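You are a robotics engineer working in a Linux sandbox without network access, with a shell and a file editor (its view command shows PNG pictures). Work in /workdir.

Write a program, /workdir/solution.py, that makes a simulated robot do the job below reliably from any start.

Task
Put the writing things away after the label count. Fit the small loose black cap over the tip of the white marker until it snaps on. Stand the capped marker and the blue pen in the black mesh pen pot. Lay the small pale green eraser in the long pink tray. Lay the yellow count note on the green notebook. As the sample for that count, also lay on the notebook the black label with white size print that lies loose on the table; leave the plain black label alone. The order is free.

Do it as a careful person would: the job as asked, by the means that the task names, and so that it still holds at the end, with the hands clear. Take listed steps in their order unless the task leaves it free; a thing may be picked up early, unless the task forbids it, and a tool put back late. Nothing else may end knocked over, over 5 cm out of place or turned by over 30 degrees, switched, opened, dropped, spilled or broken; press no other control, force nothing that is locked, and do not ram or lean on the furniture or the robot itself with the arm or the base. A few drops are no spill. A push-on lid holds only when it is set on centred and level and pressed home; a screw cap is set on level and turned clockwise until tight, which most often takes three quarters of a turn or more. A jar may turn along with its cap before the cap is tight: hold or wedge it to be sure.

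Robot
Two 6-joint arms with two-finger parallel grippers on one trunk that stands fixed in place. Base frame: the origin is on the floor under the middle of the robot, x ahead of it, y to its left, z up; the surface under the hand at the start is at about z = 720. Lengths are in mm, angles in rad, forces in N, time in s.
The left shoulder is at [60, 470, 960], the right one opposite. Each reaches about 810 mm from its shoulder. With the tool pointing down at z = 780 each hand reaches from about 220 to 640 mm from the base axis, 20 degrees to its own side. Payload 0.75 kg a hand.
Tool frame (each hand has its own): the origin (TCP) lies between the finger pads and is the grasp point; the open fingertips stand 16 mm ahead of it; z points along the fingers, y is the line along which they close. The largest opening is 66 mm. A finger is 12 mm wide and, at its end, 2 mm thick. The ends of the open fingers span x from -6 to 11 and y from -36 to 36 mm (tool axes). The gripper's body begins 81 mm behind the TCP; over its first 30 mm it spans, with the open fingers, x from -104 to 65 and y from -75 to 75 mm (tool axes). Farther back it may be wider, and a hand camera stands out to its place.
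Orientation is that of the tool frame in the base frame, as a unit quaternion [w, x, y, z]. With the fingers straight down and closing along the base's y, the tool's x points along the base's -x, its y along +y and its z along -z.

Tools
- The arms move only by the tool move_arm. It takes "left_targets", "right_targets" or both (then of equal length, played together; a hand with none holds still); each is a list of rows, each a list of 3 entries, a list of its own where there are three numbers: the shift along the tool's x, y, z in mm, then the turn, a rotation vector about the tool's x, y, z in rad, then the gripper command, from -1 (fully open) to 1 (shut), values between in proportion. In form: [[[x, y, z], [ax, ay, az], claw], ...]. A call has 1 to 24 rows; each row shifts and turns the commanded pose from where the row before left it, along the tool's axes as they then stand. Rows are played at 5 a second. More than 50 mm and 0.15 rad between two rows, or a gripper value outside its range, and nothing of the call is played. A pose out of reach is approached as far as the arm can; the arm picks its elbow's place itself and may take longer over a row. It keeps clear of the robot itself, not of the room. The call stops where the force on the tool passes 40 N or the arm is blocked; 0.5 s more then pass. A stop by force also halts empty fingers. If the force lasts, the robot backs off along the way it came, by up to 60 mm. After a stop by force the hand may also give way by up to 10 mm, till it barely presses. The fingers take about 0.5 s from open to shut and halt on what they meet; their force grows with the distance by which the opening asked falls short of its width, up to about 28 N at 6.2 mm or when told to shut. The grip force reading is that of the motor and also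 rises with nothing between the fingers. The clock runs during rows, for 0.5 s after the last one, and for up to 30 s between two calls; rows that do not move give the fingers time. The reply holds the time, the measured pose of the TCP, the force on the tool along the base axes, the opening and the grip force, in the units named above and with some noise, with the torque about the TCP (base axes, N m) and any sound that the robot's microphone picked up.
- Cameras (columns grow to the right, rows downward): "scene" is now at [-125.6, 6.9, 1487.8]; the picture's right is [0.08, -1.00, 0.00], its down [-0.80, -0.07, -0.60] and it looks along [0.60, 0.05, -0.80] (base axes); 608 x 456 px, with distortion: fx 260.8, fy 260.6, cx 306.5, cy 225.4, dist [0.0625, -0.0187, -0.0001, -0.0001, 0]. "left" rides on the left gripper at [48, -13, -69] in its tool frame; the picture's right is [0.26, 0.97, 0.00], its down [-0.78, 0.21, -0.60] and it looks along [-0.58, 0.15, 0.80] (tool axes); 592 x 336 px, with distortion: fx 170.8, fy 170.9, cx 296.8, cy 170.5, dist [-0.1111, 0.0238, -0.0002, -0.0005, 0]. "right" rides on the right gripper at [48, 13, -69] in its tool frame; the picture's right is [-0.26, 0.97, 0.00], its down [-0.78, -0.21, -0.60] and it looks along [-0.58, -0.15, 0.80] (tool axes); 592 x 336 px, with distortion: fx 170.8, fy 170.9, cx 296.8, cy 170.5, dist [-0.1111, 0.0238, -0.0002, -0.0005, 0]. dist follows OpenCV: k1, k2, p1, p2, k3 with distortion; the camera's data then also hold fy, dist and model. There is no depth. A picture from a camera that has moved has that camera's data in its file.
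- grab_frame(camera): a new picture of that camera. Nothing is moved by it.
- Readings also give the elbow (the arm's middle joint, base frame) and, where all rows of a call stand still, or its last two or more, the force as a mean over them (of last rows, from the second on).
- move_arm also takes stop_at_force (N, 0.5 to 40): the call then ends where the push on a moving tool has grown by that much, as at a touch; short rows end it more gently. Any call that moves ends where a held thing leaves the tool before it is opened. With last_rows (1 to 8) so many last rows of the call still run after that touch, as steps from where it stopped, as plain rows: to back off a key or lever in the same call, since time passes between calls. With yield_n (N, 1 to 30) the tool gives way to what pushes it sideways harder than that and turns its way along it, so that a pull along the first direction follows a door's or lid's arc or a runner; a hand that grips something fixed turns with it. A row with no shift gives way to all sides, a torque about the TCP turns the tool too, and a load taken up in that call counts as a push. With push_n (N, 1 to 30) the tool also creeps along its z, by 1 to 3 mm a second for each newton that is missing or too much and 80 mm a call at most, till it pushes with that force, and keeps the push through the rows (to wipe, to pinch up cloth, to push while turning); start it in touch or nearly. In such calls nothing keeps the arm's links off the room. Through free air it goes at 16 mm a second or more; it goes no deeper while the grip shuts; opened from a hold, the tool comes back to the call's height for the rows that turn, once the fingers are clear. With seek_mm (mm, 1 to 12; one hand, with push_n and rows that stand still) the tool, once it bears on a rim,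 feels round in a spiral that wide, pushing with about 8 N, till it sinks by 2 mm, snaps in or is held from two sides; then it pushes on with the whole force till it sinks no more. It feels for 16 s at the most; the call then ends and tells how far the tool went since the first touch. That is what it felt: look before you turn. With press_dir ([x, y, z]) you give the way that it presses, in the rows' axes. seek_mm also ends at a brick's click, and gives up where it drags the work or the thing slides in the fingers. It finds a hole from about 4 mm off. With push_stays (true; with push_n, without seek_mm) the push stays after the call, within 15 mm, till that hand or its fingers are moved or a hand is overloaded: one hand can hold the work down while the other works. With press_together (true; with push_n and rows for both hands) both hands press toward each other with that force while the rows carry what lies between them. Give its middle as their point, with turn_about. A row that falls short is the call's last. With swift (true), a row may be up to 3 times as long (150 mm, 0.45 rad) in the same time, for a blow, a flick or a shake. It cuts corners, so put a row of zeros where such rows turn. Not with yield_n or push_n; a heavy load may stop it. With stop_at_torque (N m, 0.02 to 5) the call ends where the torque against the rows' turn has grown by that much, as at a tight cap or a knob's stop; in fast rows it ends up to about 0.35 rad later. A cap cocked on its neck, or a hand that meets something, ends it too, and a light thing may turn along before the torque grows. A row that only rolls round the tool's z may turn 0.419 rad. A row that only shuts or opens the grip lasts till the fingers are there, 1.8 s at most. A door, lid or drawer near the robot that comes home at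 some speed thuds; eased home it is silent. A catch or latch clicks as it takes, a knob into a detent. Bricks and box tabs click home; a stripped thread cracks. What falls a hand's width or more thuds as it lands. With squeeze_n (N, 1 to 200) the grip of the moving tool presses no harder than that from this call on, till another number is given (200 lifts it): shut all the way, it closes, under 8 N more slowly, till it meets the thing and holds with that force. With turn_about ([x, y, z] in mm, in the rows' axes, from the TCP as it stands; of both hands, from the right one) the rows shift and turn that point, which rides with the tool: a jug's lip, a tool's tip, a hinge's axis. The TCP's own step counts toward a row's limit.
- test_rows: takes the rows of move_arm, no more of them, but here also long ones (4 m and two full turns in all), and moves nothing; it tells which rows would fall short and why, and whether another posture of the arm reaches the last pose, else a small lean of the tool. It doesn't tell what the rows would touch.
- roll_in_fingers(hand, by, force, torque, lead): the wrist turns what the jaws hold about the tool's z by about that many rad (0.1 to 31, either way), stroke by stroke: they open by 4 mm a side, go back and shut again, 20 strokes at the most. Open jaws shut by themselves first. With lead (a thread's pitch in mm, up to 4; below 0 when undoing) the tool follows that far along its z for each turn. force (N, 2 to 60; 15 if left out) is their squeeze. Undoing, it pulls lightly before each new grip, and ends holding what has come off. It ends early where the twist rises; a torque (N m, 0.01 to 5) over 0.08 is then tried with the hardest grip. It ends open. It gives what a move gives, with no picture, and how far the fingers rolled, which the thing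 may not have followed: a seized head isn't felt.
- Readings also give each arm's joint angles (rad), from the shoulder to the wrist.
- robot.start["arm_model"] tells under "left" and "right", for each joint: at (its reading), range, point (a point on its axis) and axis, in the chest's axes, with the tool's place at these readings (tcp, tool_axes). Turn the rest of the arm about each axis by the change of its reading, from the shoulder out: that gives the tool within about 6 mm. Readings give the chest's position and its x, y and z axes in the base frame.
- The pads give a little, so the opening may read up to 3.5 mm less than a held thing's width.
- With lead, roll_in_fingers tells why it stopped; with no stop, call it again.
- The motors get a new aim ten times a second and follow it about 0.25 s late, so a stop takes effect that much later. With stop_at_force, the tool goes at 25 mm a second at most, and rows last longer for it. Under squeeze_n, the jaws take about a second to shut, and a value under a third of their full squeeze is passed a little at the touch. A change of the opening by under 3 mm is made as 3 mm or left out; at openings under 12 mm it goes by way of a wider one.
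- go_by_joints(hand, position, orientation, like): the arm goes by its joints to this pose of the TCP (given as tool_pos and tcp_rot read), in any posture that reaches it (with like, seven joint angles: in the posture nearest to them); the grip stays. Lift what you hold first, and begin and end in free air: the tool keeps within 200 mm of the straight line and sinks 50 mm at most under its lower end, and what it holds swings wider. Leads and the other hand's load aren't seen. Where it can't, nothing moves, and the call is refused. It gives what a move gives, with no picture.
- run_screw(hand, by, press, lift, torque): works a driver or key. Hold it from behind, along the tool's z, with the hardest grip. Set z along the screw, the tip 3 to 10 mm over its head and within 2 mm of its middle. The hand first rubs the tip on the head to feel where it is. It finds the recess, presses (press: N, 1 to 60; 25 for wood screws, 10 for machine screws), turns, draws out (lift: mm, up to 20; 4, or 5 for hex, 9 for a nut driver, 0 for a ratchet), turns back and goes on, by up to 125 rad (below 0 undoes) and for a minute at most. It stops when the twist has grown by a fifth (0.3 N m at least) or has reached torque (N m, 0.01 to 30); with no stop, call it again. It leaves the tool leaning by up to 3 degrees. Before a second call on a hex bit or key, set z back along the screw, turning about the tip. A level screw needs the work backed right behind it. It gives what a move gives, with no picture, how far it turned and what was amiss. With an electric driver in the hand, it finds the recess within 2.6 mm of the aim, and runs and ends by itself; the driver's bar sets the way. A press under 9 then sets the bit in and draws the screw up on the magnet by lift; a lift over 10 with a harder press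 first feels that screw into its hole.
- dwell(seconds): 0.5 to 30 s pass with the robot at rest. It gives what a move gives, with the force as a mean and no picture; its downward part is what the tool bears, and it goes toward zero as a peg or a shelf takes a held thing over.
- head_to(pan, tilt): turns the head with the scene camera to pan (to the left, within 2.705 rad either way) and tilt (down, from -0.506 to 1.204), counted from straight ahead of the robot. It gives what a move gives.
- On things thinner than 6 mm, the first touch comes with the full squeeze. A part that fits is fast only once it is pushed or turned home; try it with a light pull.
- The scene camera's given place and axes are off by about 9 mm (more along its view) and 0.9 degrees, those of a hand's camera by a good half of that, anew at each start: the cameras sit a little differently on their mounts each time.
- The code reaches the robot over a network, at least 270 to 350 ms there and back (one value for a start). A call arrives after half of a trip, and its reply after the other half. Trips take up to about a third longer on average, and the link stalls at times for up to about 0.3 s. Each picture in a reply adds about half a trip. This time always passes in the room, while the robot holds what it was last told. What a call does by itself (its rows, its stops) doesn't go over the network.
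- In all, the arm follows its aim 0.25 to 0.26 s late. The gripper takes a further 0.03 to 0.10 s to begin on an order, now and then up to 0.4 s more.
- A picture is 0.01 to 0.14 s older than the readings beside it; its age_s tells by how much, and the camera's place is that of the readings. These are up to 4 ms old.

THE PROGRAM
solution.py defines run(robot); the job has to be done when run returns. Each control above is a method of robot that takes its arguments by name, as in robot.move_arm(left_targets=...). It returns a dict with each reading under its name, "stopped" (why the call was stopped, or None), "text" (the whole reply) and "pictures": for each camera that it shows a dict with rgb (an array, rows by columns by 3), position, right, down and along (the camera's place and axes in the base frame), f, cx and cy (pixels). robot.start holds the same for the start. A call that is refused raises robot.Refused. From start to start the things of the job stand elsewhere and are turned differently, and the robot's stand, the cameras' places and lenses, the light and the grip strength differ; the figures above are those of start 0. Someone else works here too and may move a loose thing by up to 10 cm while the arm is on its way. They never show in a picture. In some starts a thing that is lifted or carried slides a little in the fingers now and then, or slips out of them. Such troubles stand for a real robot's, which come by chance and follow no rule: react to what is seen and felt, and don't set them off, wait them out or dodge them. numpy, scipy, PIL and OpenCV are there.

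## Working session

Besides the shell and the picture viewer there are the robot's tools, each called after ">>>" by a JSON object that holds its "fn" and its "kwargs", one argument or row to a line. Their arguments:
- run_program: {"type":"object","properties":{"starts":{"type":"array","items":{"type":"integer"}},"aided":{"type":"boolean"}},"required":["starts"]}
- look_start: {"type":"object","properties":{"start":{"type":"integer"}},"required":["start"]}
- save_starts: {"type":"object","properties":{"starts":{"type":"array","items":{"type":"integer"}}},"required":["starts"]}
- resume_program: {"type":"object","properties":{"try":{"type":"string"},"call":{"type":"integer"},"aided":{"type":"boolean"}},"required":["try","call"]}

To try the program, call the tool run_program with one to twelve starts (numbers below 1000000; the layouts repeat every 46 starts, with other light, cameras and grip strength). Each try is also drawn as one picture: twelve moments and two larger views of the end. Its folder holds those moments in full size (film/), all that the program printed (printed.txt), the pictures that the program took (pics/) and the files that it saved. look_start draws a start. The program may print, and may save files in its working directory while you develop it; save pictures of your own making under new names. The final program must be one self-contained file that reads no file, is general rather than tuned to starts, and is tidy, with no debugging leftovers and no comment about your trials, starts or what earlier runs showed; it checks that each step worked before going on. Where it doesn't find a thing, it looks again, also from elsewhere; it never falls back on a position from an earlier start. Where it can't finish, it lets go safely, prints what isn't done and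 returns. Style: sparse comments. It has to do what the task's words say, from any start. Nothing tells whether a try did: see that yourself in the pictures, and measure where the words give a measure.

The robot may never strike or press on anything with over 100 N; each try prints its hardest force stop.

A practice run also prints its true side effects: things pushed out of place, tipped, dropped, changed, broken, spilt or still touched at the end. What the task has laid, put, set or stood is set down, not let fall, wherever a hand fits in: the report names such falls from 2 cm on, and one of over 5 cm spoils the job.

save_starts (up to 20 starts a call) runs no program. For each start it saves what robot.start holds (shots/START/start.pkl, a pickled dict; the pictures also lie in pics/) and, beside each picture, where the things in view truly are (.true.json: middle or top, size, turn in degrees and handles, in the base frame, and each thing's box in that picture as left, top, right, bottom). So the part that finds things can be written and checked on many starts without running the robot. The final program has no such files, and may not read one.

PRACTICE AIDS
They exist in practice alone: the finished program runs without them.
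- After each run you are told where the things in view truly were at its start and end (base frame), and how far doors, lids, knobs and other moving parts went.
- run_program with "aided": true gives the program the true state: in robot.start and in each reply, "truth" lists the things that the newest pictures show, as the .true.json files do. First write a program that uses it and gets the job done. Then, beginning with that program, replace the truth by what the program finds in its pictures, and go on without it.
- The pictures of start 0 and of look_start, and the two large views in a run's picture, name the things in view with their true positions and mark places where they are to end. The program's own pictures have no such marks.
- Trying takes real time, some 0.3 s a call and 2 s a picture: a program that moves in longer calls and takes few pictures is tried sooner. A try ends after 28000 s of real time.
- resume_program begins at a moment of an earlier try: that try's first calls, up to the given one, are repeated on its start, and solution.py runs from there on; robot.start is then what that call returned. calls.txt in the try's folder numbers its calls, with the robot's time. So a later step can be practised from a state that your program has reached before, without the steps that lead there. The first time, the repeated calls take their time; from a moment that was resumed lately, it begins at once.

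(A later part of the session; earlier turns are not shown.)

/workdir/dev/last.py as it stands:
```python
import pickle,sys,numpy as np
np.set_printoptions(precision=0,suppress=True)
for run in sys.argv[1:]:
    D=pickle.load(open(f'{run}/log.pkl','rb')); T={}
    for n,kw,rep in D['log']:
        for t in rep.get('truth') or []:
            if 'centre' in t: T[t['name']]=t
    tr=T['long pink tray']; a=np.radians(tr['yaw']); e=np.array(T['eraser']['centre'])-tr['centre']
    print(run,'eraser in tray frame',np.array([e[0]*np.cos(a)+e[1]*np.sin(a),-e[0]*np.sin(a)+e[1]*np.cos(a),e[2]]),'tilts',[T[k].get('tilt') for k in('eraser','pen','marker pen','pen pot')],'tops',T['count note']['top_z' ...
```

>>> {"fn": "run_program", "kwargs": {
  "starts": [185,188,189,191,192,193,195,196,198,201,203,207],
  "aided": true
}}

```text
start 185: the program ran to its end; ended at 1252 s after 521 calls; force stops 0; side effects: none; picture: runs/032_start185/film.png
truly, at the start (base frame, mm): marker pen middle [414.0, -1.0, 727.0], turned -90.0 degrees; pen pot top [291.0, -198.0, 724.0], turned 174.0 degrees; pen middle [254.0, -47.0, 725.0], turned -36.0 degrees; eraser middle [288.0, -375.0, 723.0], turned -33.0 degrees; pen tray top [470.0, -281.0, 724.0], turned 84.0 degrees; count note middle [450.0, 10.0, 720.0], its own corners [[421.0, 23.0, 721.0], [436.0, -18.0, 720.0], [479.0, -3.0, 721.0], [465.0, 38.0, 721.0]], 100% lying open; notebook middle [293.0, 278.0, 726.0], turned -131.0 degrees; lone size label middle [410.0, -100.0, 721.0], its own corners [[396.0, -98.0, 721.0], [401.0, -111.0, 721.0], [424.0, -102.0, 721.0], [419.0, -89.0, 721.0]], 100% lying open; pen pot middle [291.0, -198.0, 769.0], turned 174.0 degrees; long pink tray middle [470.0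, -281.0, 725.0], turned 84.0 degrees; xxxl size label middle [542.0, 132.0, 728.0], its own corners [[548.0, 144.0, 730.0], [536.0, 144.0, 725.0], [535.0, 120.0, 726.0], [548.0, 120.0, 733.0]], 100% lying open; marker cap middle [289.0, -130.0, 736.0], turned -90.0 degrees; xxxl size label middle [569.0, 107.0, 730.0], its own corners [[580.0, 117.0, 730.0], [582.0, 103.0, 730.0], [559.0, 98.0, 729.0], [556.0, 112.0, 731.0]], 100% lying open; xxxl size label middle [561.0, 157.0, 732.0], its own corners [[548.0, 155.0, 733.0], [557.0, 144.0, 734.0], [575.0, 160.0, 730.0], [565.0, 171.0, 731.0]], 100% lying open; xxxl size label middle [580.0, 134.0, 730.0], its own corners [[581.0, 148.0, 729.0], [593.0, 141.0, 728.0], [580.0, 120.0, 731.0], [568.0, 128.0, 732.0]], 100% lying open; xxxl size label middle [591.0, 106.0, 730.0], its own corners [[596.0, 119.0, 732.0], [604.0, 108.0, 731.0], [585.0, 94.0, 727.0], [577.0, 105.0, 729.0]], 100% lying open
truly, at the end (base frame, mm): marker pen middle [289.0, -191.0, 782.0], turned -20.0 degrees; pen pot top [292.0, -197.0, 724.0], turned 174.0 degrees; pen middle [282.0, -220.0, 793.0], turned 62.0 degrees; eraser middle [473.0, -250.0, 727.0], turned 84.0 degrees; pen tray top [470.0, -281.0, 724.0], turned 84.0 degrees; count note middle [327.0, 228.0, 734.0], its own corners [[297.0, 241.0, 735.0], [313.0, 200.0, 735.0], [356.0, 216.0, 733.0], [340.0, 257.0, 733.0]], 100% lying open; notebook middle [293.0, 278.0, 726.0], turned -131.0 degrees; lone size label middle [292.0, 277.0, 734.0], its own corners [[278.0, 279.0, 734.0], [283.0, 266.0, 734.0], [305.0, 275.0, 734.0], [300.0, 288.0, 734.0]], 100% lying open; marker cap middle [263.0, -177.0, 830.0], turned 84.0 degrees; pen pot middle [292.0, -197.0, 769.0],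 turned 174.0 degrees; count slip middle [400.0, -650.0, 720.0], its own corners [[389.0, -642.0, 721.0], [394.0, -663.0, 721.0], [411.0, -658.0, 721.0], [406.0, -637.0, 721.0]], 100% lying open; long pink tray middle [470.0, -281.0, 725.0], turned 84.0 degrees; filled mailing bag middle [570.0, -463.0, 765.0]
pen: the left arm stopped: stopped in row 4 (left hand): the held thing left the tool; the commanded pose is now the measured one
Everything is put away.

start 188: the program ran to its end; ended at 1387 s after 570 calls; force stops 1, the hardest at 40 N; side effects: none; picture: runs/032_start188/film.png
truly, at the start (base frame, mm): marker pen middle [364.0, -1.0, 727.0], turned -90.0 degrees; pen pot top [331.0, -185.0, 724.0], turned -98.0 degrees; pen middle [225.0, -52.0, 725.0], turned -180.0 degrees; eraser middle [233.0, -240.0, 723.0], turned 125.0 degrees; pen tray top [415.0, -316.0, 724.0], turned 89.0 degrees; count note middle [400.0, 10.0, 720.0], its own corners [[371.0, 23.0, 721.0], [386.0, -18.0, 720.0], [429.0, -3.0, 721.0], [415.0, 38.0, 721.0]], 100% lying open; notebook middle [261.0, 254.0, 726.0], turned -80.0 degrees; lone size label middle [360.0, -100.0, 721.0], its own corners [[346.0, -98.0, 721.0], [351.0, -111.0, 721.0], [374.0, -102.0, 721.0], [369.0, -89.0, 721.0]], 100% lying open; pen pot middle [331.0, -185.0, 769.0], turned -98.0 degrees; xxxl size label middle [492.0, 132.0, 728.0], its own corners [[498.0, 144.0, 730.0], [486.0, 143.0, 725.0], [485.0, 120.0, 726.0], [498.0, 120.0, 733.0]], 100% lying open; xxxl size label middle [498.0, 124.0, 729.0], its own corners [[494.0, 137.0, 727.0], [507.0, 135.0, 731.0], [503.0, 111.0, 731.0], [490.0, 113.0, 728.0]], 100% lying open; xxxl size label middle [500.0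, 164.0, 729.0], its own corners [[509.0, 174.0, 730.0], [495.0, 177.0, 729.0], [491.0, 153.0, 728.0], [504.0, 151.0, 730.0]], 100% lying open; xxxl size label middle [511.0, 157.0, 732.0], its own corners [[498.0, 155.0, 733.0], [507.0, 144.0, 734.0], [525.0, 160.0, 730.0], [515.0, 171.0, 731.0]], 100% lying open; xxxl size label middle [517.0, 144.0, 729.0], its own corners [[524.0, 133.0, 728.0], [530.0, 145.0, 728.0], [509.0, 155.0, 730.0], [503.0, 143.0, 731.0]], 100% lying open; xxxl size label middle [505.0, 186.0, 730.0], its own corners [[509.0, 172.0, 731.0], [518.0, 182.0, 733.0], [502.0, 199.0, 728.0], [492.0, 189.0, 728.0]], 100% lying open; xxxl size label middle [519.0, 107.0, 730.0], its own corners [[530.0, 116.0, 730.0], [532.0, 103.0, 730.0], [509.0, 98.0, 729.0], [506.0, 112.0, 731.0]], 100% lying open
truly, at the end (base frame, mm): marker pen middle [313.0, -194.0, 788.0], turned -162.0 degrees; pen pot top [333.0, -186.0, 724.0], turned -97.0 degrees; pen middle [356.0, -195.0, 794.0], turned 155.0 degrees; eraser middle [421.0, -472.0, 731.0], turned 28.0 degrees; pen tray top [415.0, -316.0, 724.0], turned 89.0 degrees; count note middle [262.0, 249.0, 734.0], its own corners [[233.0, 263.0, 735.0], [247.0, 221.0, 735.0], [291.0, 236.0, 733.0], [276.0, 278.0, 733.0]], 100% lying open; notebook middle [261.0, 254.0, 726.0], turned -80.0 degrees; lone size label middle [314.0, 297.0, 734.0], its own corners [[301.0, 291.0, 734.0], [313.0, 283.0, 734.0], [327.0, 302.0, 734.0], [316.0, 310.0, 734.0]], 100% lying open; marker cap middle [298.0, -200.0, 842.0], turned -68.0 degrees; count slip middle [350.0, -650.0, 720.0], its own corners [[338.0, -642.0, 721.0], [344.0, -663.0, 721.0], [361.0, -659.0, 721.0], [356.0, -637.0, 721.0]], 100% lying open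; long pink tray middle [415.0, -316.0, 725.0], turned 89.0 degrees; filled mailing bag middle [520.0, -463.0, 765.0]; pen pot middle [333.0, -186.0, 769.0], turned -97.0 degrees; sack of cloth offcuts middle [621.0, -424.0, 770.0], turned -90.0 degrees
label: there is no way to slide the label
Everything is put away.

start 189: the program ran to its end; ended at 1532 s after 637 calls; force stops 0; side effects: none; picture: runs/032_start189/film.png
truly, at the start (base frame, mm): marker pen middle [414.0, 49.0, 727.0], turned -90.0 degrees; pen pot top [353.0, -255.0, 724.0], turned -100.0 degrees; pen middle [267.0, 99.0, 725.0], turned -54.0 degrees; eraser middle [341.0, -92.0, 723.0], turned -161.0 degrees; pen tray top [475.0, -235.0, 724.0], turned -90.0 degrees; count note middle [450.0, 60.0, 720.0], its own corners [[421.0, 73.0, 721.0], [436.0, 32.0, 720.0], [479.0, 47.0, 721.0], [465.0, 88.0, 721.0]], 100% lying open; notebook middle [310.0, 338.0, 726.0], turned -76.0 degrees; lone size label middle [410.0, -50.0, 721.0], its own corners [[396.0, -48.0, 721.0], [401.0, -61.0, 721.0], [424.0, -52.0, 721.0], [419.0, -39.0, 721.0]], 100% lying open; marker cap middle [289.0, -80.0, 736.0], turned -90.0 degrees; pen pot middle [353.0, -255.0, 769.0], turned -100.0 degrees; xxxl size label middle [542.0, 182.0, 728.0], its own corners [[548.0, 194.0, 730.0], [536.0, 193.0, 725.0], [535.0, 170.0, 726.0], [548.0, 170.0, 733.0]], 100% lying open; xxxl size label middle [555.0, 236.0, 730.0], its own corners [[559.0, 222.0, 731.0], [568.0, 232.0, 733.0], [552.0, 249.0, 728.0], [542.0, 239.0, 728.0]], 100% lying open; long pink tray middle [475.0, -235.0, 725.0], turned -90.0 degrees; xxxl size label middle [569.0, 157.0, 730.0], its own corners [[580.0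, 166.0, 730.0], [582.0, 153.0, 730.0], [559.0, 148.0, 729.0], [556.0, 162.0, 731.0]], 100% lying open; square number 8 tub middle [600.0, 206.0, 756.0], turned -90.0 degrees; xxxl size label middle [605.0, 196.0, 730.0], its own corners [[597.0, 185.0, 729.0], [592.0, 198.0, 728.0], [614.0, 207.0, 731.0], [619.0, 194.0, 733.0]], 100% lying open
truly, at the end (base frame, mm): marker pen middle [363.0, -273.0, 788.0], turned 74.0 degrees; pen pot top [352.0, -254.0, 724.0], turned -100.0 degrees; pen middle [333.0, -238.0, 793.0], turned -29.0 degrees; eraser middle [477.0, -94.0, 727.0], turned -90.0 degrees; pen tray top [475.0, -235.0, 724.0], turned -90.0 degrees; count note middle [372.0, 387.0, 734.0], its own corners [[354.0, 414.0, 735.0], [344.0, 371.0, 735.0], [389.0, 360.0, 733.0], [399.0, 403.0, 733.0]], 100% lying open; notebook middle [310.0, 338.0, 726.0], turned -76.0 degrees; lone size label middle [336.0, 321.0, 734.0], its own corners [[322.0, 323.0, 734.0], [327.0, 310.0, 734.0], [350.0, 319.0, 734.0], [345.0, 332.0, 734.0]], 100% lying open; marker cap middle [369.0, -284.0, 843.0], turned 173.0 degrees; pen pot middle [352.0, -254.0, 769.0], turned -100.0 degrees; count slip middle [400.0, -600.0, 720.0], its own corners [[388.0, -592.0, 721.0], [394.0, -613.0, 721.0], [411.0, -609.0, 721.0], [406.0, -587.0, 721.0]], 100% lying open; filled mailing bag middle [570.0, -413.0, 765.0]; long pink tray middle [475.0, -235.0, 725.0], turned -90.0 degrees
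capped marker: the hands find no place to meet
note: the notebook isn't where it was
Everything is put away.

start 191: the program ran to its end; ended at 1177 s after 514 calls; force stops 0; side effects: none; picture: runs/032_start191/film.png
truly, at the start (base frame, mm): marker pen middle [464.0, -51.0, 727.0], turned -90.0 degrees; pen pot top [395.0, -335.0, 724.0], turned 12.0 degrees; pen middle [398.0, -81.0, 725.0], turned 178.0 degrees; eraser middle [278.0, -220.0, 723.0], turned -113.0 degrees; pen tray top [525.0, -335.0, 724.0], turned -90.0 degrees; count note middle [500.0, -40.0, 720.0], its own corners [[471.0, -27.0, 721.0], [486.0, -68.0, 720.0], [529.0, -53.0, 721.0], [515.0, -12.0, 721.0]], 100% lying open; notebook middle [389.0, 266.0, 726.0], turned 53.0 degrees; lone size label middle [460.0, -150.0, 721.0], its own corners [[446.0, -148.0, 721.0], [451.0, -161.0, 721.0], [474.0, -152.0, 721.0], [469.0, -139.0, 721.0]], 100% lying open; marker cap middle [339.0, -180.0, 736.0], turned -90.0 degrees; pen pot middle [395.0, -335.0, 769.0], turned 12.0 degrees; long pink tray middle [525.0, -335.0, 725.0], turned -90.0 degrees; xxxl size label middle [592.0, 82.0, 728.0], its own corners [[598.0, 94.0, 730.0], [586.0, 93.0, 725.0], [585.0, 70.0, 726.0], [598.0, 70.0, 733.0]], 100% lying open; tape tag middle [583.0, -140.0, 721.0], turned -72.0 degrees; square number 8 tub middle [650.0, 106.0, 756.0], turned -90.0 degrees; xxxl size label middle [658.0, 121.0, 730.0], its own corners [[652.0, 133.0, 730.0], [645.0, 122.0, 727.0], [665.0, 109.0, 731.0], [672.0, 121.0, 732.0]], 100% lying open
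truly, at the end (base frame, mm): marker pen middle [410.0, -314.0, 788.0], turned 45.0 degrees; pen middle [375.0, -331.0, 792.0], turned -4.0 degrees; pen tray top [525.0, -335.0, 724.0], turned -90.0 degrees; count note middle [426.0, 219.0, 734.0], its own corners [[397.0, 232.0, 735.0], [412.0, 191.0, 735.0], [455.0, 207.0, 733.0], [440.0, 248.0, 733.0]], 100% lying open; notebook middle [389.0, 266.0, 726.0], turned 53.0 degrees; lone size label middle [394.0, 270.0, 734.0], its own corners [[380.0, 272.0, 734.0], [385.0, 259.0, 734.0], [407.0, 268.0, 734.0], [402.0, 281.0, 734.0]], 100% lying open; marker cap middle [417.0, -303.0, 843.0], turned 134.0 degrees; pen pot middle [398.0, -333.0, 769.0], turned 12.0 degrees; count slip middle [450.0, -700.0, 720.0], its own corners [[438.0, -692.0, 721.0], [444.0, -713.0, 721.0], [461.0, -709.0, 721.0], [456.0, -687.0, 721.0]], 100% lying open; long pink tray middle [525.0, -335.0, 725.0], turned -90.0 degrees; filled mailing bag middle [620.0, -513.0, 765.0]
Everything is put away.

start 192: the program ran to its end; ended at 1256 s after 521 calls; force stops 0; side effects: none; picture: runs/032_start192/film.png
truly, at the start (base frame, mm): marker pen middle [464.0, -51.0, 727.0], turned -90.0 degrees; pen pot top [391.0, -249.0, 724.0], turned -180.0 degrees; pen middle [320.0, -37.0, 725.0], turned 151.0 degrees; eraser middle [366.0, -365.0, 723.0], turned -156.0 degrees; pen tray top [517.0, -334.0, 724.0], turned 86.0 degrees; count note middle [500.0, -40.0, 720.0], its own corners [[471.0, -27.0, 721.0], [486.0, -68.0, 720.0], [529.0, -53.0, 721.0], [515.0, -12.0, 721.0]], 100% lying open; notebook middle [436.0, 301.0, 726.0], turned -83.0 degrees; lone size label middle [460.0, -150.0, 721.0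], its own corners [[446.0, -148.0, 721.0], [451.0, -161.0, 721.0], [474.0, -152.0, 721.0], [469.0, -139.0, 721.0]], 100% lying open; pen pot middle [391.0, -249.0, 769.0], turned -180.0 degrees; long pink tray middle [517.0, -334.0, 725.0], turned 86.0 degrees; marker cap middle [339.0, -180.0, 736.0], turned -90.0 degrees; tape tag middle [583.0, -140.0, 721.0], turned -72.0 degrees; xxxl size label middle [592.0, 82.0, 728.0], its own corners [[598.0, 94.0, 730.0], [586.0, 93.0, 725.0], [585.0, 70.0, 726.0], [598.0, 70.0, 733.0]], 100% lying open; filled mailing bag middle [620.0, -513.0, 765.0]; xxxl size label middle [598.0, 74.0, 729.0], its own corners [[594.0, 87.0, 727.0], [607.0, 85.0, 731.0], [603.0, 61.0, 731.0], [590.0, 63.0, 728.0]], 100% lying open; xxxl size label middle [600.0, 114.0, 729.0], its own corners [[609.0, 124.0, 730.0], [595.0, 127.0, 729.0], [591.0, 103.0, 728.0], [604.0, 101.0, 730.0]], 100% lying open
truly, at the end (base frame, mm): marker pen middle [383.0, -229.0, 788.0], turned 131.0 degrees; pen pot top [391.0, -249.0, 724.0], turned -180.0 degrees; pen middle [419.0, -248.0, 794.0], turned 167.0 degrees; eraser middle [519.0, -300.0, 727.0], turned -94.0 degrees; pen tray top [517.0, -334.0, 724.0], turned 86.0 degrees; count note middle [439.0, 295.0, 734.0], its own corners [[411.0, 310.0, 733.0], [423.0, 268.0, 733.0], [467.0, 281.0, 733.0], [455.0, 323.0, 733.0]], 100% lying open; notebook middle [436.0, 301.0, 726.0], turned -83.0 degrees; lone size label middle [374.0, 269.0, 734.0], its own corners [[360.0, 272.0, 734.0], [365.0, 259.0, 734.0], [387.0, 267.0, 734.0], [383.0, 280.0, 734.0]], 100% lying open; marker cap middle [378.0, -217.0, 843.0], turned 70.0 degrees; pen pot middle [391.0, -249.0, 769.0], turned -180.0 degrees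; long pink tray middle [517.0, -334.0, 725.0], turned 86.0 degrees; filled mailing bag middle [620.0, -513.0, 765.0]
label: there is no way to slide the label
Everything is put away.

start 193: the program ran to its end; ended at 1026 s after 424 calls; force stops 0; side effects: none; picture: runs/032_start193/film.png
truly, at the start (base frame, mm): marker pen middle [414.0, 49.0, 727.0], turned -90.0 degrees; pen pot top [340.0, -219.0, 724.0], turned 81.0 degrees; pen middle [371.0, 0.0, 725.0], turned 166.0 degrees; eraser middle [291.0, -114.0, 723.0], turned -132.0 degrees; pen tray top [475.0, -235.0, 724.0], turned -90.0 degrees; count note middle [450.0, 60.0, 720.0], its own corners [[421.0, 73.0, 721.0], [436.0, 32.0, 720.0], [479.0, 47.0, 721.0], [465.0, 88.0, 721.0]], 100% lying open; notebook middle [289.0, 330.0, 726.0], turned -113.0 degrees; lone size label middle [410.0, -50.0, 721.0], its own corners [[396.0, -48.0, 721.0], [401.0, -61.0, 721.0], [424.0, -52.0, 721.0], [419.0, -39.0, 721.0]], 100% lying open; pen pot middle [340.0, -219.0, 769.0], turned 81.0 degrees; marker cap middle [289.0, -80.0, 736.0], turned -90.0 degrees; long pink tray middle [475.0, -235.0, 725.0], turned -90.0 degrees; tape tag middle [533.0, -40.0, 721.0], turned -72.0 degrees; xxxl size label middle [542.0, 182.0, 728.0], its own corners [[548.0, 194.0, 730.0], [536.0, 193.0, 725.0], [535.0, 170.0, 726.0], [548.0, 170.0, 733.0]], 100% lying open; xxxl size label middle [548.0, 174.0, 729.0], its own corners [[544.0, 187.0, 727.0], [557.0, 185.0, 731.0], [553.0, 161.0, 731.0], [540.0, 163.0, 728.0]], 100% lying open; xxxl size label middle [556.0, 165.0, 727.0], its own corners [[565.0, 175.0, 728.0], [552.0, 178.0, 726.0], [547.0, 155.0, 726.0], [560.0, 152.0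, 727.0]], 100% lying open; filled mailing bag middle [570.0, -413.0, 765.0]
truly, at the end (base frame, mm): marker pen middle [332.0, -199.0, 788.0], turned 105.0 degrees; pen pot top [341.0, -220.0, 724.0], turned 82.0 degrees; pen middle [359.0, -236.0, 794.0], turned 125.0 degrees; pen tray top [475.0, -235.0, 724.0], turned -90.0 degrees; count note middle [287.0, 366.0, 734.0], its own corners [[258.0, 379.0, 735.0], [272.0, 337.0, 735.0], [316.0, 352.0, 733.0], [302.0, 394.0, 733.0]], 100% lying open; notebook middle [289.0, 330.0, 726.0], turned -113.0 degrees; lone size label middle [323.0, 313.0, 734.0], its own corners [[310.0, 315.0, 734.0], [315.0, 302.0, 734.0], [337.0, 312.0, 734.0], [332.0, 325.0, 734.0]], 100% lying open; marker cap middle [326.0, -187.0, 843.0], turned -170.0 degrees; count slip middle [400.0, -600.0, 720.0], its own corners [[388.0, -592.0, 721.0], [394.0, -613.0, 721.0], [411.0, -609.0, 721.0], [406.0, -587.0, 721.0]], 100% lying open; pen pot middle [341.0, -220.0, 769.0], turned 82.0 degrees; filled mailing bag middle [570.0, -413.0, 765.0]; long pink tray middle [475.0, -235.0, 725.0], turned -90.0 degrees
Everything is put away.

start 195: the program ran to its end; ended at 1258 s after 570 calls; force stops 0; side effects: none; picture: runs/032_start195/film.png
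truly, at the start (base frame, mm): marker pen middle [464.0, -51.0, 727.0], turned -90.0 degrees; pen pot top [289.0, -277.0, 724.0], turned 14.0 degrees; pen middle [368.0, -130.0, 725.0], turned -7.0 degrees; eraser middle [279.0, -431.0, 723.0], turned -145.0 degrees; pen tray top [525.0, -335.0, 724.0], turned -90.0 degrees; count note middle [500.0, -40.0, 720.0], its own corners [[471.0, -27.0, 721.0], [486.0, -68.0, 720.0], [529.0, -53.0, 721.0], [515.0, -12.0, 721.0]], 100% lying open; notebook middle [425.0, 212.0, 726.0], turned 10.0 degrees; lone size label middle [460.0, -150.0, 721.0], its own corners [[446.0, -148.0, 721.0], [451.0, -161.0, 721.0], [474.0, -152.0, 721.0], [469.0, -139.0, 721.0]], 100% lying open; pen pot middle [289.0, -277.0, 769.0], turned 14.0 degrees; marker cap middle [339.0, -180.0, 736.0], turned -90.0 degrees; long pink tray middle [525.0, -335.0, 725.0], turned -90.0 degrees; xxxl size label middle [592.0, 82.0, 728.0], its own corners [[598.0, 94.0, 730.0], [586.0, 93.0, 725.0], [585.0, 70.0, 726.0], [598.0, 70.0, 733.0]], 100% lying open; square number 8 tub middle [650.0, 106.0, 756.0], turned -90.0 degrees; tape tag middle [583.0, -140.0, 721.0], turned -72.0 degrees; filled mailing bag middle [620.0, -513.0, 765.0]
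truly, at the end (base frame, mm): marker pen middle [305.0, -294.0, 788.0], turned -76.0 degrees; pen pot top [290.0, -277.0, 724.0], turned 14.0 degrees; pen middle [270.0, -262.0, 794.0], turned -34.0 degrees; pen tray top [525.0, -335.0, 724.0], turned -90.0 degrees; count note middle [403.0, 269.0, 734.0], its own corners [[374.0, 282.0, 733.0], [389.0, 241.0, 733.0], [433.0, 257.0, 733.0], [417.0, 298.0, 733.0]], 100% lying open; notebook middle [425.0, 212.0, 726.0], turned 10.0 degrees; lone size label middle [430.0, 213.0, 734.0], its own corners [[417.0, 215.0, 734.0], [422.0, 202.0, 734.0], [444.0, 211.0, 734.0], [439.0, 224.0, 734.0]], 100% lying open; marker cap middle [311.0, -306.0, 843.0], turned 10.0 degrees; pen pot middle [290.0, -277.0, 769.0], turned 14.0 degrees; long pink tray middle [525.0, -335.0, 725.0], turned -90.0 degrees; filled mailing bag middle [620.0, -513.0, 765.0]
Everything is put away.

start 196: the program ran to its end; ended at 1112 s after 469 calls; force stops 0; side effects: none; picture: runs/032_start196/film.png
truly, at the start (base frame, mm): marker pen middle [414.0, -1.0, 727.0], turned -90.0 degrees; pen pot top [378.0, -244.0, 724.0], turned 84.0 degrees; pen middle [233.0, 65.0, 725.0], turned -154.0 degrees; eraser middle [358.0, -163.0, 723.0], turned 76.0 degrees; pen tray top [475.0, -285.0, 724.0], turned -90.0 degrees; count note middle [450.0, 10.0, 720.0], its own corners [[421.0, 23.0, 721.0], [436.0, -18.0, 720.0], [479.0, -3.0, 721.0], [465.0, 38.0, 721.0]], 100% lying open; notebook middle [317.0, 298.0, 726.0], turned 156.0 degrees; lone size label middle [410.0, -100.0, 721.0], its own corners [[396.0, -98.0, 721.0], [401.0, -111.0, 721.0], [424.0, -102.0, 721.0], [419.0, -89.0, 721.0]], 100%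 lying open; pen pot middle [378.0, -244.0, 769.0], turned 84.0 degrees; marker cap middle [289.0, -130.0, 736.0], turned -90.0 degrees; long pink tray middle [475.0, -285.0, 725.0], turned -90.0 degrees; xxxl size label middle [542.0, 132.0, 728.0], its own corners [[548.0, 144.0, 730.0], [536.0, 143.0, 725.0], [535.0, 120.0, 726.0], [548.0, 120.0, 733.0]], 100% lying open; xxxl size label middle [547.0, 193.0, 727.0], its own corners [[553.0, 206.0, 725.0], [539.0, 204.0, 725.0], [542.0, 180.0, 727.0], [556.0, 182.0, 728.0]], 100% lying open; xxxl size label middle [555.0, 186.0, 730.0], its own corners [[559.0, 172.0, 731.0], [568.0, 182.0, 733.0], [552.0, 199.0, 728.0], [542.0, 189.0, 728.0]], 100% lying open; tape tag middle [533.0, -90.0, 721.0], turned -72.0 degrees; xxxl size label middle [569.0, 107.0, 730.0], its own corners [[580.0, 116.0, 730.0], [582.0, 103.0, 730.0], [559.0, 98.0, 729.0], [556.0, 112.0, 731.0]], 100% lying open
truly, at the end (base frame, mm): marker pen middle [381.0, -222.0, 788.0], turned 74.0 degrees; pen pot top [378.0, -245.0, 724.0], turned 84.0 degrees; pen middle [377.0, -269.0, 792.0], turned 68.0 degrees; pen tray top [475.0, -285.0, 724.0], turned -90.0 degrees; count note middle [304.0, 237.0, 736.0], its own corners [[276.0, 252.0, 733.0], [289.0, 210.0, 733.0], [332.0, 223.0, 733.0], [319.0, 265.0, 733.0]], 100% lying open; notebook middle [317.0, 298.0, 726.0], turned 156.0 degrees; lone size label middle [317.0, 301.0, 734.0], its own corners [[304.0, 303.0, 734.0], [309.0, 290.0, 734.0], [331.0, 299.0, 734.0], [326.0, 312.0, 734.0]], 100% lying open; marker cap middle [382.0, -208.0, 843.0], turned 157.0 degrees; pen pot middle [378.0, -245.0, 769.0], turned 84.0 degrees; count slip middle [400.0, -650.0, 720.0], its own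 corners [[388.0, -642.0, 721.0], [394.0, -663.0, 721.0], [411.0, -659.0, 721.0], [406.0, -637.0, 721.0]], 100% lying open; long pink tray middle [475.0, -285.0, 725.0], turned -90.0 degrees; filled mailing bag middle [570.0, -463.0, 765.0]
Everything is put away.

start 198: the program ran to its end; ended at 1722 s after 650 calls; force stops 0; side effects: none; picture: runs/032_start198/film.png
truly, at the start (base frame, mm): marker pen middle [414.0, 49.0, 727.0], turned -90.0 degrees; pen pot top [357.0, -178.0, 724.0], turned -158.0 degrees; pen middle [270.0, 31.0, 725.0], turned 67.0 degrees; eraser middle [346.0, -282.0, 723.0], turned -59.0 degrees; pen tray top [475.0, -235.0, 724.0], turned -90.0 degrees; count note middle [450.0, 60.0, 720.0], its own corners [[421.0, 73.0, 721.0], [436.0, 32.0, 720.0], [479.0, 47.0, 721.0], [465.0, 88.0, 721.0]], 100% lying open; notebook middle [332.0, 342.0, 726.0], turned -102.0 degrees; lone size label middle [410.0, -50.0, 721.0], its own corners [[396.0, -48.0, 721.0], [401.0, -61.0, 721.0], [424.0, -52.0, 721.0], [419.0, -39.0, 721.0]], 100% lying open; pen pot middle [357.0, -178.0, 769.0], turned -158.0 degrees; xxxl size label middle [542.0, 182.0, 728.0], its own corners [[548.0, 194.0, 730.0], [536.0, 193.0, 725.0], [535.0, 170.0, 726.0], [548.0, 170.0, 733.0]], 100% lying open; xxxl size label middle [561.0, 207.0, 732.0], its own corners [[548.0, 205.0, 733.0], [557.0, 194.0, 734.0], [575.0, 210.0, 730.0], [565.0, 221.0, 731.0]], 100% lying open; xxxl size label middle [555.0, 236.0, 730.0], its own corners [[559.0, 222.0, 731.0], [568.0, 232.0, 733.0], [552.0, 249.0, 728.0], [542.0, 239.0, 728.0]], 100% lying open; xxxl size label middle [569.0, 157.0, 730.0], its own corners [[580.0, 166.0, 730.0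], [582.0, 153.0, 730.0], [559.0, 148.0, 729.0], [556.0, 162.0, 731.0]], 100% lying open; xxxl size label middle [581.0, 184.0, 730.0], its own corners [[581.0, 198.0, 729.0], [593.0, 191.0, 728.0], [580.0, 170.0, 731.0], [568.0, 178.0, 732.0]], 100% lying open; xxxl size label middle [575.0, 221.0, 729.0], its own corners [[578.0, 234.0, 730.0], [565.0, 230.0, 731.0], [572.0, 207.0, 728.0], [585.0, 211.0, 727.0]], 100% lying open; square number 8 tub middle [600.0, 206.0, 756.0], turned -90.0 degrees
truly, at the end (base frame, mm): marker pen middle [351.0, -160.0, 788.0], turned 136.0 degrees; pen pot top [359.0, -181.0, 724.0], turned -158.0 degrees; pen middle [374.0, -202.0, 794.0], turned 122.0 degrees; eraser middle [476.0, -108.0, 727.0], turned 90.0 degrees; pen tray top [475.0, -235.0, 724.0], turned -90.0 degrees; count note middle [430.0, 374.0, 734.0], its own corners [[461.0, 367.0, 735.0], [437.0, 404.0, 735.0], [398.0, 380.0, 733.0], [422.0, 343.0, 733.0]], 100% lying open; notebook middle [332.0, 342.0, 726.0], turned -102.0 degrees; lone size label middle [333.0, 355.0, 734.0], its own corners [[319.0, 357.0, 734.0], [324.0, 344.0, 734.0], [346.0, 353.0, 734.0], [341.0, 366.0, 734.0]], 100% lying open; count slip middle [400.0, -600.0, 720.0], its own corners [[388.0, -592.0, 721.0], [394.0, -613.0, 721.0], [411.0, -609.0, 721.0], [406.0, -587.0, 721.0]], 100% lying open; marker cap middle [345.0, -150.0, 843.0], turned 8.0 degrees; pen pot middle [359.0, -181.0, 769.0], turned -158.0 degrees; filled mailing bag middle [570.0, -413.0, 765.0]; long pink tray middle [475.0, -235.0, 725.0], turned -90.0 degrees
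label: there is no way to slide the label
note: the note isn't seen where it was put
note: there is no way to slide the note
note: there is no way to slide the note
note: there is no way to slide the note
note: there is no way to slide the note
note: there is no way to slide the note
Not done: note

start 201: the program ran to its end; ended at 1182 s after 487 calls; force stops 0; side effects: none; picture: runs/032_start201/film.png
truly, at the start (base frame, mm): marker pen middle [414.0, -1.0, 727.0], turned -90.0 degrees; pen pot top [357.0, -272.0, 724.0], turned 90.0 degrees; pen middle [311.0, -38.0, 725.0], turned 97.0 degrees; eraser middle [283.0, -349.0, 723.0], turned 176.0 degrees; pen tray top [475.0, -285.0, 724.0], turned -90.0 degrees; count note middle [450.0, 10.0, 720.0], its own corners [[421.0, 23.0, 721.0], [436.0, -18.0, 720.0], [479.0, -3.0, 721.0], [465.0, 38.0, 721.0]], 100% lying open; notebook middle [293.0, 309.0, 726.0], turned -65.0 degrees; lone size label middle [410.0, -100.0, 721.0], its own corners [[396.0, -98.0, 721.0], [401.0, -111.0, 721.0], [424.0, -102.0, 721.0], [419.0, -89.0, 721.0]], 100% lying open; pen pot middle [357.0, -272.0, 769.0], turned 90.0 degrees; marker cap middle [289.0, -130.0, 736.0], turned -90.0 degrees; long pink tray middle [475.0, -285.0, 725.0], turned -90.0 degrees; xxxl size label middle [542.0, 132.0, 728.0], its own corners [[548.0, 144.0, 730.0], [536.0, 143.0, 725.0], [535.0, 120.0, 726.0], [548.0, 120.0, 733.0]], 100% lying open; tape tag middle [533.0, -90.0, 721.0], turned -72.0 degrees; xxxl size label middle [555.0, 186.0, 730.0], its own corners [[559.0, 172.0, 731.0], [568.0, 182.0, 733.0], [552.0, 199.0, 728.0], [542.0, 189.0, 728.0]], 100% lying open; square number 8 tub middle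 [600.0, 156.0, 756.0], turned -90.0 degrees; xxxl size label middle [605.0, 146.0, 730.0], its own corners [[597.0, 135.0, 729.0], [592.0, 148.0, 728.0], [614.0, 157.0, 731.0], [619.0, 144.0, 733.0]], 100% lying open
truly, at the end (base frame, mm): marker pen middle [347.0, -253.0, 788.0], turned -73.0 degrees; pen pot top [357.0, -274.0, 724.0], turned 90.0 degrees; pen middle [359.0, -298.0, 793.0], turned 94.0 degrees; eraser middle [476.0, -225.0, 727.0], turned 89.0 degrees; pen tray top [475.0, -285.0, 724.0], turned -90.0 degrees; count note middle [298.0, 304.0, 736.0], its own corners [[270.0, 318.0, 733.0], [284.0, 276.0, 733.0], [326.0, 290.0, 733.0], [312.0, 332.0, 733.0]], 100% lying open; notebook middle [293.0, 309.0, 726.0], turned -65.0 degrees; lone size label middle [361.0, 300.0, 734.0], its own corners [[356.0, 313.0, 734.0], [348.0, 302.0, 734.0], [366.0, 287.0, 734.0], [375.0, 298.0, 734.0]], 100% lying open; marker cap middle [339.0, -242.0, 843.0], turned -176.0 degrees; pen pot middle [357.0, -274.0, 769.0], turned 90.0 degrees; count slip middle [400.0, -650.0, 720.0], its own corners [[388.0, -642.0, 721.0], [394.0, -663.0, 721.0], [411.0, -659.0, 721.0], [406.0, -637.0, 721.0]], 100% lying open; long pink tray middle [475.0, -285.0, 725.0], turned -90.0 degrees; filled mailing bag middle [570.0, -463.0, 765.0]
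label: there is no way to slide the label
Everything is put away.

start 203: the program ran to its end; ended at 1162 s after 487 calls; force stops 0; side effects: none; picture: runs/032_start203/film.png
truly, at the start (base frame, mm): marker pen middle [464.0, -51.0, 727.0], turned -90.0 degrees; pen pot top [304.0, -265.0, 724.0], turned 167.0 degrees; pen middle [294.0, 31.0, 725.0], turned 143.0 degrees; eraser middle [258.0, -342.0, 723.0], turned -48.0 degrees; pen tray top [526.0, -335.0, 724.0], turned -90.0 degrees; count note middle [500.0, -40.0, 720.0], its own corners [[471.0, -27.0, 721.0], [486.0, -68.0, 720.0], [529.0, -53.0, 721.0], [515.0, -12.0, 721.0]], 100% lying open; notebook middle [469.0, 164.0, 726.0], turned 6.0 degrees; lone size label middle [460.0, -150.0, 721.0], its own corners [[446.0, -148.0, 721.0], [451.0, -161.0, 721.0], [474.0, -152.0, 721.0], [469.0, -139.0, 721.0]], 100% lying open; pen pot middle [304.0, -265.0, 769.0], turned 167.0 degrees; marker cap middle [339.0, -180.0, 736.0], turned -90.0 degrees; long pink tray middle [526.0, -335.0, 725.0], turned -90.0 degrees; xxxl size label middle [592.0, 82.0, 728.0], its own corners [[598.0, 94.0, 730.0], [586.0, 94.0, 725.0], [585.0, 70.0, 726.0], [598.0, 70.0, 733.0]], 100% lying open; xxxl size label middle [600.0, 114.0, 729.0], its own corners [[609.0, 124.0, 730.0], [595.0, 127.0, 729.0], [591.0, 103.0, 728.0], [604.0, 101.0, 730.0]], 100% lying open; xxxl size label middle [598.0, 74.0, 729.0], its own corners [[594.0, 87.0, 727.0], [607.0, 85.0, 731.0], [603.0, 61.0, 731.0], [590.0, 63.0, 728.0]], 100% lying open; xxxl size label middle [605.0, 136.0, 730.0], its own corners [[609.0, 122.0, 731.0], [618.0, 132.0, 733.0], [602.0, 149.0, 728.0], [592.0, 139.0, 728.0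]], 100% lying open; xxxl size label middle [611.0, 107.0, 732.0], its own corners [[598.0, 105.0, 733.0], [607.0, 94.0, 734.0], [625.0, 110.0, 730.0], [615.0, 121.0, 731.0]], 100% lying open
truly, at the end (base frame, mm): marker pen middle [291.0, -254.0, 788.0], turned 132.0 degrees; pen pot top [308.0, -267.0, 724.0], turned 166.0 degrees; pen middle [331.0, -278.0, 794.0], turned 154.0 degrees; eraser middle [524.0, -336.0, 727.0], turned 89.0 degrees; pen tray top [525.0, -335.0, 724.0], turned -90.0 degrees; count note middle [441.0, 102.0, 734.0], its own corners [[427.0, 131.0, 735.0], [412.0, 89.0, 735.0], [456.0, 74.0, 733.0], [470.0, 116.0, 733.0]], 100% lying open; notebook middle [469.0, 164.0, 726.0], turned 6.0 degrees; lone size label middle [469.0, 163.0, 734.0], its own corners [[456.0, 165.0, 734.0], [461.0, 152.0, 734.0], [483.0, 161.0, 734.0], [478.0, 174.0, 734.0]], 100% lying open; marker cap middle [279.0, -246.0, 843.0], turned -174.0 degrees; pen pot middle [308.0, -267.0, 769.0], turned 166.0 degrees; long pink tray middle [525.0, -335.0, 725.0], turned -90.0 degrees; filled mailing bag middle [620.0, -513.0, 765.0]
Everything is put away.

start 207: the program ran to its end; ended at 1063 s after 441 calls; force stops 0; side effects: none; picture: runs/032_start207/film.png
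truly, at the start (base frame, mm): marker pen middle [414.0, -1.0, 727.0], turned -90.0 degrees; pen pot top [368.0, -234.0, 724.0], turned 17.0 degrees; pen middle [254.0, 13.0, 725.0], turned 13.0 degrees; eraser middle [269.0, -253.0, 723.0], turned 165.0 degrees; pen tray top [475.0, -285.0, 724.0], turned -90.0 degrees; count note middle [450.0, 10.0, 720.0], its own corners [[421.0, 23.0, 721.0], [436.0, -18.0, 720.0], [479.0, -3.0, 721.0], [465.0, 38.0, 721.0]], 100% lying open; notebook middle [331.0, 239.0, 726.0], turned 163.0 degrees; lone size label middle [410.0, -100.0, 721.0], its own corners [[396.0, -98.0, 721.0], [401.0, -111.0, 721.0], [424.0, -102.0, 721.0], [419.0, -89.0, 721.0]], 100% lying open; long pink tray middle [475.0, -285.0, 725.0], turned -90.0 degrees; pen pot middle [368.0, -234.0, 769.0], turned 17.0 degrees; filled mailing bag middle [570.0, -463.0, 765.0]; xxxl size label middle [542.0, 132.0, 728.0], its own corners [[548.0, 144.0, 730.0], [536.0, 143.0, 725.0], [535.0, 120.0, 726.0], [548.0, 120.0, 733.0]], 100% lying open; xxxl size label middle [548.0, 124.0, 729.0], its own corners [[544.0, 137.0, 727.0], [557.0, 135.0, 731.0], [553.0, 111.0, 731.0], [540.0, 113.0, 728.0]], 100% lying open; xxxl size label middle [556.0, 115.0, 727.0], its own corners [[565.0, 125.0, 728.0], [552.0, 128.0, 726.0], [547.0, 105.0, 726.0], [560.0, 102.0, 727.0]], 100% lying open; xxl size label middle [551.0, 148.0, 727.0], its own corners [[553.0, 134.0, 726.0], [540.0, 140.0, 725.0], [549.0, 162.0, 728.0], [562.0, 156.0, 728.0]], 100% lying open; xxxl size label middle [550.0, 164.0, 729.0], its own corners [[559.0, 174.0, 730.0], [545.0, 177.0, 729.0], [541.0, 153.0, 728.0], [554.0, 151.0, 730.0]], 100% lying open
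truly, at the end (base frame, mm): marker pen middle [359.0, -214.0, 788.0], turned 106.0 degrees; pen pot top [368.0, -234.0, 724.0], turned 17.0 degrees; pen middle [371.0, -260.0, 794.0], turned 96.0 degrees; count note middle [328.0, 176.0, 734.0], its own corners [[299.0, 188.0, 733.0], [315.0, 147.0, 733.0], [357.0, 163.0, 733.0], [342.0, 205.0, 733.0]], 100% lying open; notebook middle [331.0, 239.0, 726.0], turned 163.0 degrees; lone size label middle [333.0, 243.0, 734.0], its own corners [[320.0, 245.0, 734.0], [325.0, 232.0, 734.0], [347.0, 240.0, 734.0], [342.0, 253.0, 734.0]], 100% lying open; marker cap middle [352.0, -202.0, 843.0], turned -123.0 degrees; pen pot middle [368.0, -234.0, 769.0], turned 17.0 degrees; count slip middle [400.0, -650.0, 720.0], its own corners [[388.0, -642.0, 721.0], [394.0, -663.0, 721.0], [411.0, -659.0, 721.0], [406.0, -637.0, 721.0]], 100% lying open; filled mailing bag middle [570.0, -463.0, 765.0]; long pink tray middle [475.0, -285.0, 725.0], turned -90.0 degrees
Everything is put away.
```

```bash
cd /workdir
python3 dev/last.py runs/032_* 2>&1 | cut -c1-150; awk '/job eraser/{f=1} /job label/{if(f)exit} f' runs/032_start188/dbg.txt | cut -c1-200; grep -n "STOP" runs/032_start188/dbg.txt | cut -c1-250
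```

```text
runs/032_start185 eraser in tray frame [31.  0.  2.] tilts [0, 77, 33, 0] tops 735.0 734.0 cap-marker 56.4
runs/032_start188 eraser in tray frame [-156.   -9.    6.] tilts [19, 97, 16, 0] tops 735.0 734.0 cap-marker 56.4
runs/032_start189 eraser in tray frame [-141.    2.    2.] tilts [0, 89, 14, 0] tops 735.0 734.0 cap-marker 56.4
runs/032_start191 eraser in tray frame [-116.    1.    2.] tilts [0, 78, 13, 0] tops 735.0 734.0 cap-marker 56.5
runs/032_start192 eraser in tray frame [34.  0.  2.] tilts [0, 81, 15, 0] tops 735.0 734.0 cap-marker 56.5
runs/032_start193 eraser in tray frame [-123.    1.    2.] tilts [0, 92, 13, 0] tops 735.0 734.0 cap-marker 56.6
runs/032_start195 eraser in tray frame [-19.   2.   2.] tilts [0, 93, 13, 0] tops 734.0 734.0 cap-marker 56.6
runs/032_start196 eraser in tray frame [-59.   1.   2.] tilts [0, 78, 14, 0] tops 740.0 734.0 cap-marker 56.8
runs/032_start198 eraser in tray frame [-127.    1.    2.] tilts [0, 89, 14, 0] tops 735.0 734.0 cap-marker 56.2
runs/032_start201 eraser in tray frame [-60.   1.   2.] tilts [0, 84, 13, 0] tops 739.0 734.0 cap-marker 56.7
runs/032_start203 eraser in tray frame [ 1. -1.  2.] tilts [0, 89, 14, 0] tops 735.0 734.0 cap-marker 56.9
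runs/032_start207 eraser in tray frame [-29.   5.   2.] tilts [0, 89, 13, 0] tops 735.0 734.0 cap-marker 56.7
[38|92] job eraser
[38|92] pick right eraser
[40|0]  refind 1.31 eraser [ 233.7 -242.9  723.5] yaw 124 up 0 m 0.86 true [233.0, -240.0, 723.0]
[42|131]  lowered right p [ 233.1 -240.1  727.3] lean 33 w 31.0 g 0.0 F [-10.5, -9.6, 14.5] miss [-0.  -0.1  1.8]
[43|132]  STOP right stopped in row 1 (right hand): the force on the tool passed its limit at 40 N (the readings are from after the stop); the commanded pose is now the measured one
[45|136]  holding right False 0.0
[48|141]  missed eraser
[51|0]  refind 5.35 eraser [ 231.9 -246.9  723.5] yaw 115 up 0 m 0.59 true [232.0, -241.0, 723.0]
[59|166]  lowered right p [ 233.2 -242.8  728. ] lean 42 w 31.0 g 0.1 F [-1.2, -5.5, 17.5] miss [1.1 0.8 1.8]
[62|172]  holding right True 7.7
[62|172] picked right p [ 231.5 -241.7  757.3] lean 42 w 7.7 g 30.4 F [7.3, 5.5, -14.6]
[62|172] set_down right eraser
[64|0]  holding right True 7.7
[64|0]  refind 2.16 tray [ 414.7 -320.3  725.5] yaw 89 up 0 m 0.61 true [415.0, -316.0, 725.0]
[71|189] set right p [ 415.  -478.9  788.2] lean 46 w 18.6 g 0.0 F [9.9, -3.3, -11.8]
[71|189] confirm eraser
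[72|0] confirmed eraser [ 421.  -474.3  727.5] yaw 27 up 0 m 0.94 true [421.0, -472.0, 731.0]
[72|0] take_stock
[107|279]  bare, capped 0.95 0.74
[107|279]    notebook [269.3 248.6 726.5] yaw 99 up 0 m 0.72 true [261.0, 254.0, 726.0] 
[107|279]    tray [ 413.7 -322.   725.5] yaw 88 up 0 m 0.88 true [415.0, -316.0, 725.0] 
[107|279]    pot [ 331.9 -189.3  769. ] yaw 0 up 90 m 0.73 true [331.0, -185.0, 769.0] 
[107|279]    marker [367.8  -5.2 726.7] yaw -1 up 0 m 0.95 true [364.0, -1.0, 727.0] 
[107|279]    label [ 362.3 -104.1  720.3] yaw 20 up 0 m 0.86 true [360.0, -100.0, 721.0] 
[107|279]    note [403.9   5.5 720.3] yaw 18 up 0 m 0.83 true [400.0, 10.0, 720.0] 
[107|279]    pen [227.8 -55.4 724.8] yaw -1 up 0 m 0.74 true [225.0, -52.0, 725.0] 
[107|279]    cap [ 241.9 -132.2  736.5] yaw 0 up 90 m 0.82 true [239.0, -130.0, 736.0] 
[107|279]    eraser [ 419.5 -484.1  727.5] yaw 178 up 0 m 0.71 true [421.0, -472.0, 731.0] DONE
17:[43|132]  STOP right stopped in row 1 (right hand): the force on the tool passed its limit at 40 N (the readings are from after the stop); the commanded pose is now the measured one
138:[292|729]  STOP right stopped in row 4 (right hand): the held thing left the tool; the commanded pose is now the measured one
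```

```bash
cd /workdir; awk '/job note/{f=1} f' runs/032_start198/dbg.txt | head -48 | cut -c1-170
```

```text
[350|854] job note
[350|854] pick left note
[353|0]  refind 0.81 note [450.1  65.4 720.3] yaw 16 up 0 m 0.97 true [451.0, 63.0, 721.0]
[361|890]  lowered left p [451.1  64.4 720.9] lean 0 w 51.8 g 0.0 F [-2.5, 4.5, 3.3] miss [ 1.  -0.9 -1.1]
[362|892]  roll 0.45 [-0.4 -0.  -2.7]
[363|893]  roll -0.05 [-0.3 -0.2 -2.9]
[364|895]  STOP left stopped in row 4 (left hand): the held thing left the tool; the commanded pose is now the measured one
[367|0]  share 1.0
[367|0] picked left p [454.1  62.8 772.7] lean 1 w 38.5 g 0.3 F [13.9, -13.6, -8.0]
[367|0] set_down left note
[369|0]  holding left True 38.5
[369|0]  refind 3.18 notebook [332.6 341.6 726.5] yaw 80 up 0 m 0.73 true [332.0, 342.0, 726.0]
[375|920] set left p [330.5 340.2 791.2] lean 1 w 52.5 g 0.0 F [-0.2, -0.4, -10.7]
[375|920] confirm note
[376|0]  !! confirm Trouble the note isn't seen where it was put
[376|0] recover
[378|923] take_stock
[413|1010]  bare, capped 0 0
[413|1010]    notebook [332.4 342.6 726.5] yaw 79 up 0 m 0.61 true [332.0, 342.0, 726.0] 
[413|1010]    tray [ 475.3 -233.8  725.5] yaw 90 up 0 m 0.80 true [475.0, -235.0, 725.0] 
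[413|1010]    pot [ 359.3 -179.5  769. ] yaw 0 up 90 m 0.68 true [359.0, -181.0, 769.0] 
[413|1010]    label [325.4 -16.8 720.3] yaw 21 up 0 m 0.91 true [325.0, -18.0, 721.0] 
[413|1010]    pen [ 371.7 -200.2  792.8] yaw -42 up 76 m 0.97 true [374.0, -202.0, 794.0] DONE
[413|1010]    eraser [ 476.1 -105.9  727.5] yaw 102 up 0 m 0.75 true [476.0, -108.0, 727.0] DONE
[413|1010]    capped marker [ 346.  -161.8  787.7] yaw 119 up 81 m 0.81 true [351.0, -160.0, 788.0] DONE
[413|1010]    note [436.7 387.9 720.3] yaw 128 up 0 m 0.60 true [430.0, 374.0, 734.0] 
[413|1010] job note
[413|1010] pick left note
[413|1010]  !! pick Blocked no room or reach for the left hand
[413|1010] slide
[413|1010]  !! slide Blocked there is no way to slide the note
[413|1010] recover
[415|1043] take_stock
[448|1124]  bare, capped 0 0
[448|1124]    notebook [332.5 343.4 726.5] yaw 79 up 0 m 0.60 true [332.0, 342.0, 726.0] 
[448|1124]    tray [ 475.3 -234.3  725.5] yaw 90 up 0 m 0.74 true [475.0, -235.0, 725.0] 
[448|1124]    pot [ 359.  -179.2  769. ] yaw 0 up 90 m 0.69 true [359.0, -181.0, 769.0] 
[448|1124]    label [325.3 -16.7 720.3] yaw 21 up 0 m 0.92 true [325.0, -18.0, 721.0] 
[448|1124]    note [439.8 392.1 720.3] yaw 139 up 0 m 0.54 true [430.0, 374.0, 734.0] 
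[448|1124]    pen [ 371.3 -198.1  792.7] yaw -50 up 75 m 0.95 true [374.0, -202.0, 794.0] DONE
[448|1124]    eraser [ 475.8 -105.4  727.5] yaw 97 up 0 m 0.72 true [476.0, -108.0, 727.0] DONE
[448|1124]    capped marker [ 347.8 -163.8  787.1] yaw 119 up 78 m 0.65 true [351.0, -160.0, 788.0] DONE
[448|1124] job label
[448|1124] pick left label
[451|0]  refind 1.18 label [325.3 -15.5 720.3] yaw 22 up 0 m 0.80 true [325.0, -18.0, 721.0]
[459|1161]  lowered left p [326.  -15.7 721.6] lean 0 w 32.5 g 0.1 F [3.9, -6.5, 1.8] miss [ 0.7 -0.2 -0.4]
[460|1162]  roll 0.11 [-0.7  1.2 -3. ]
[465|0]  share 0.7568428
```

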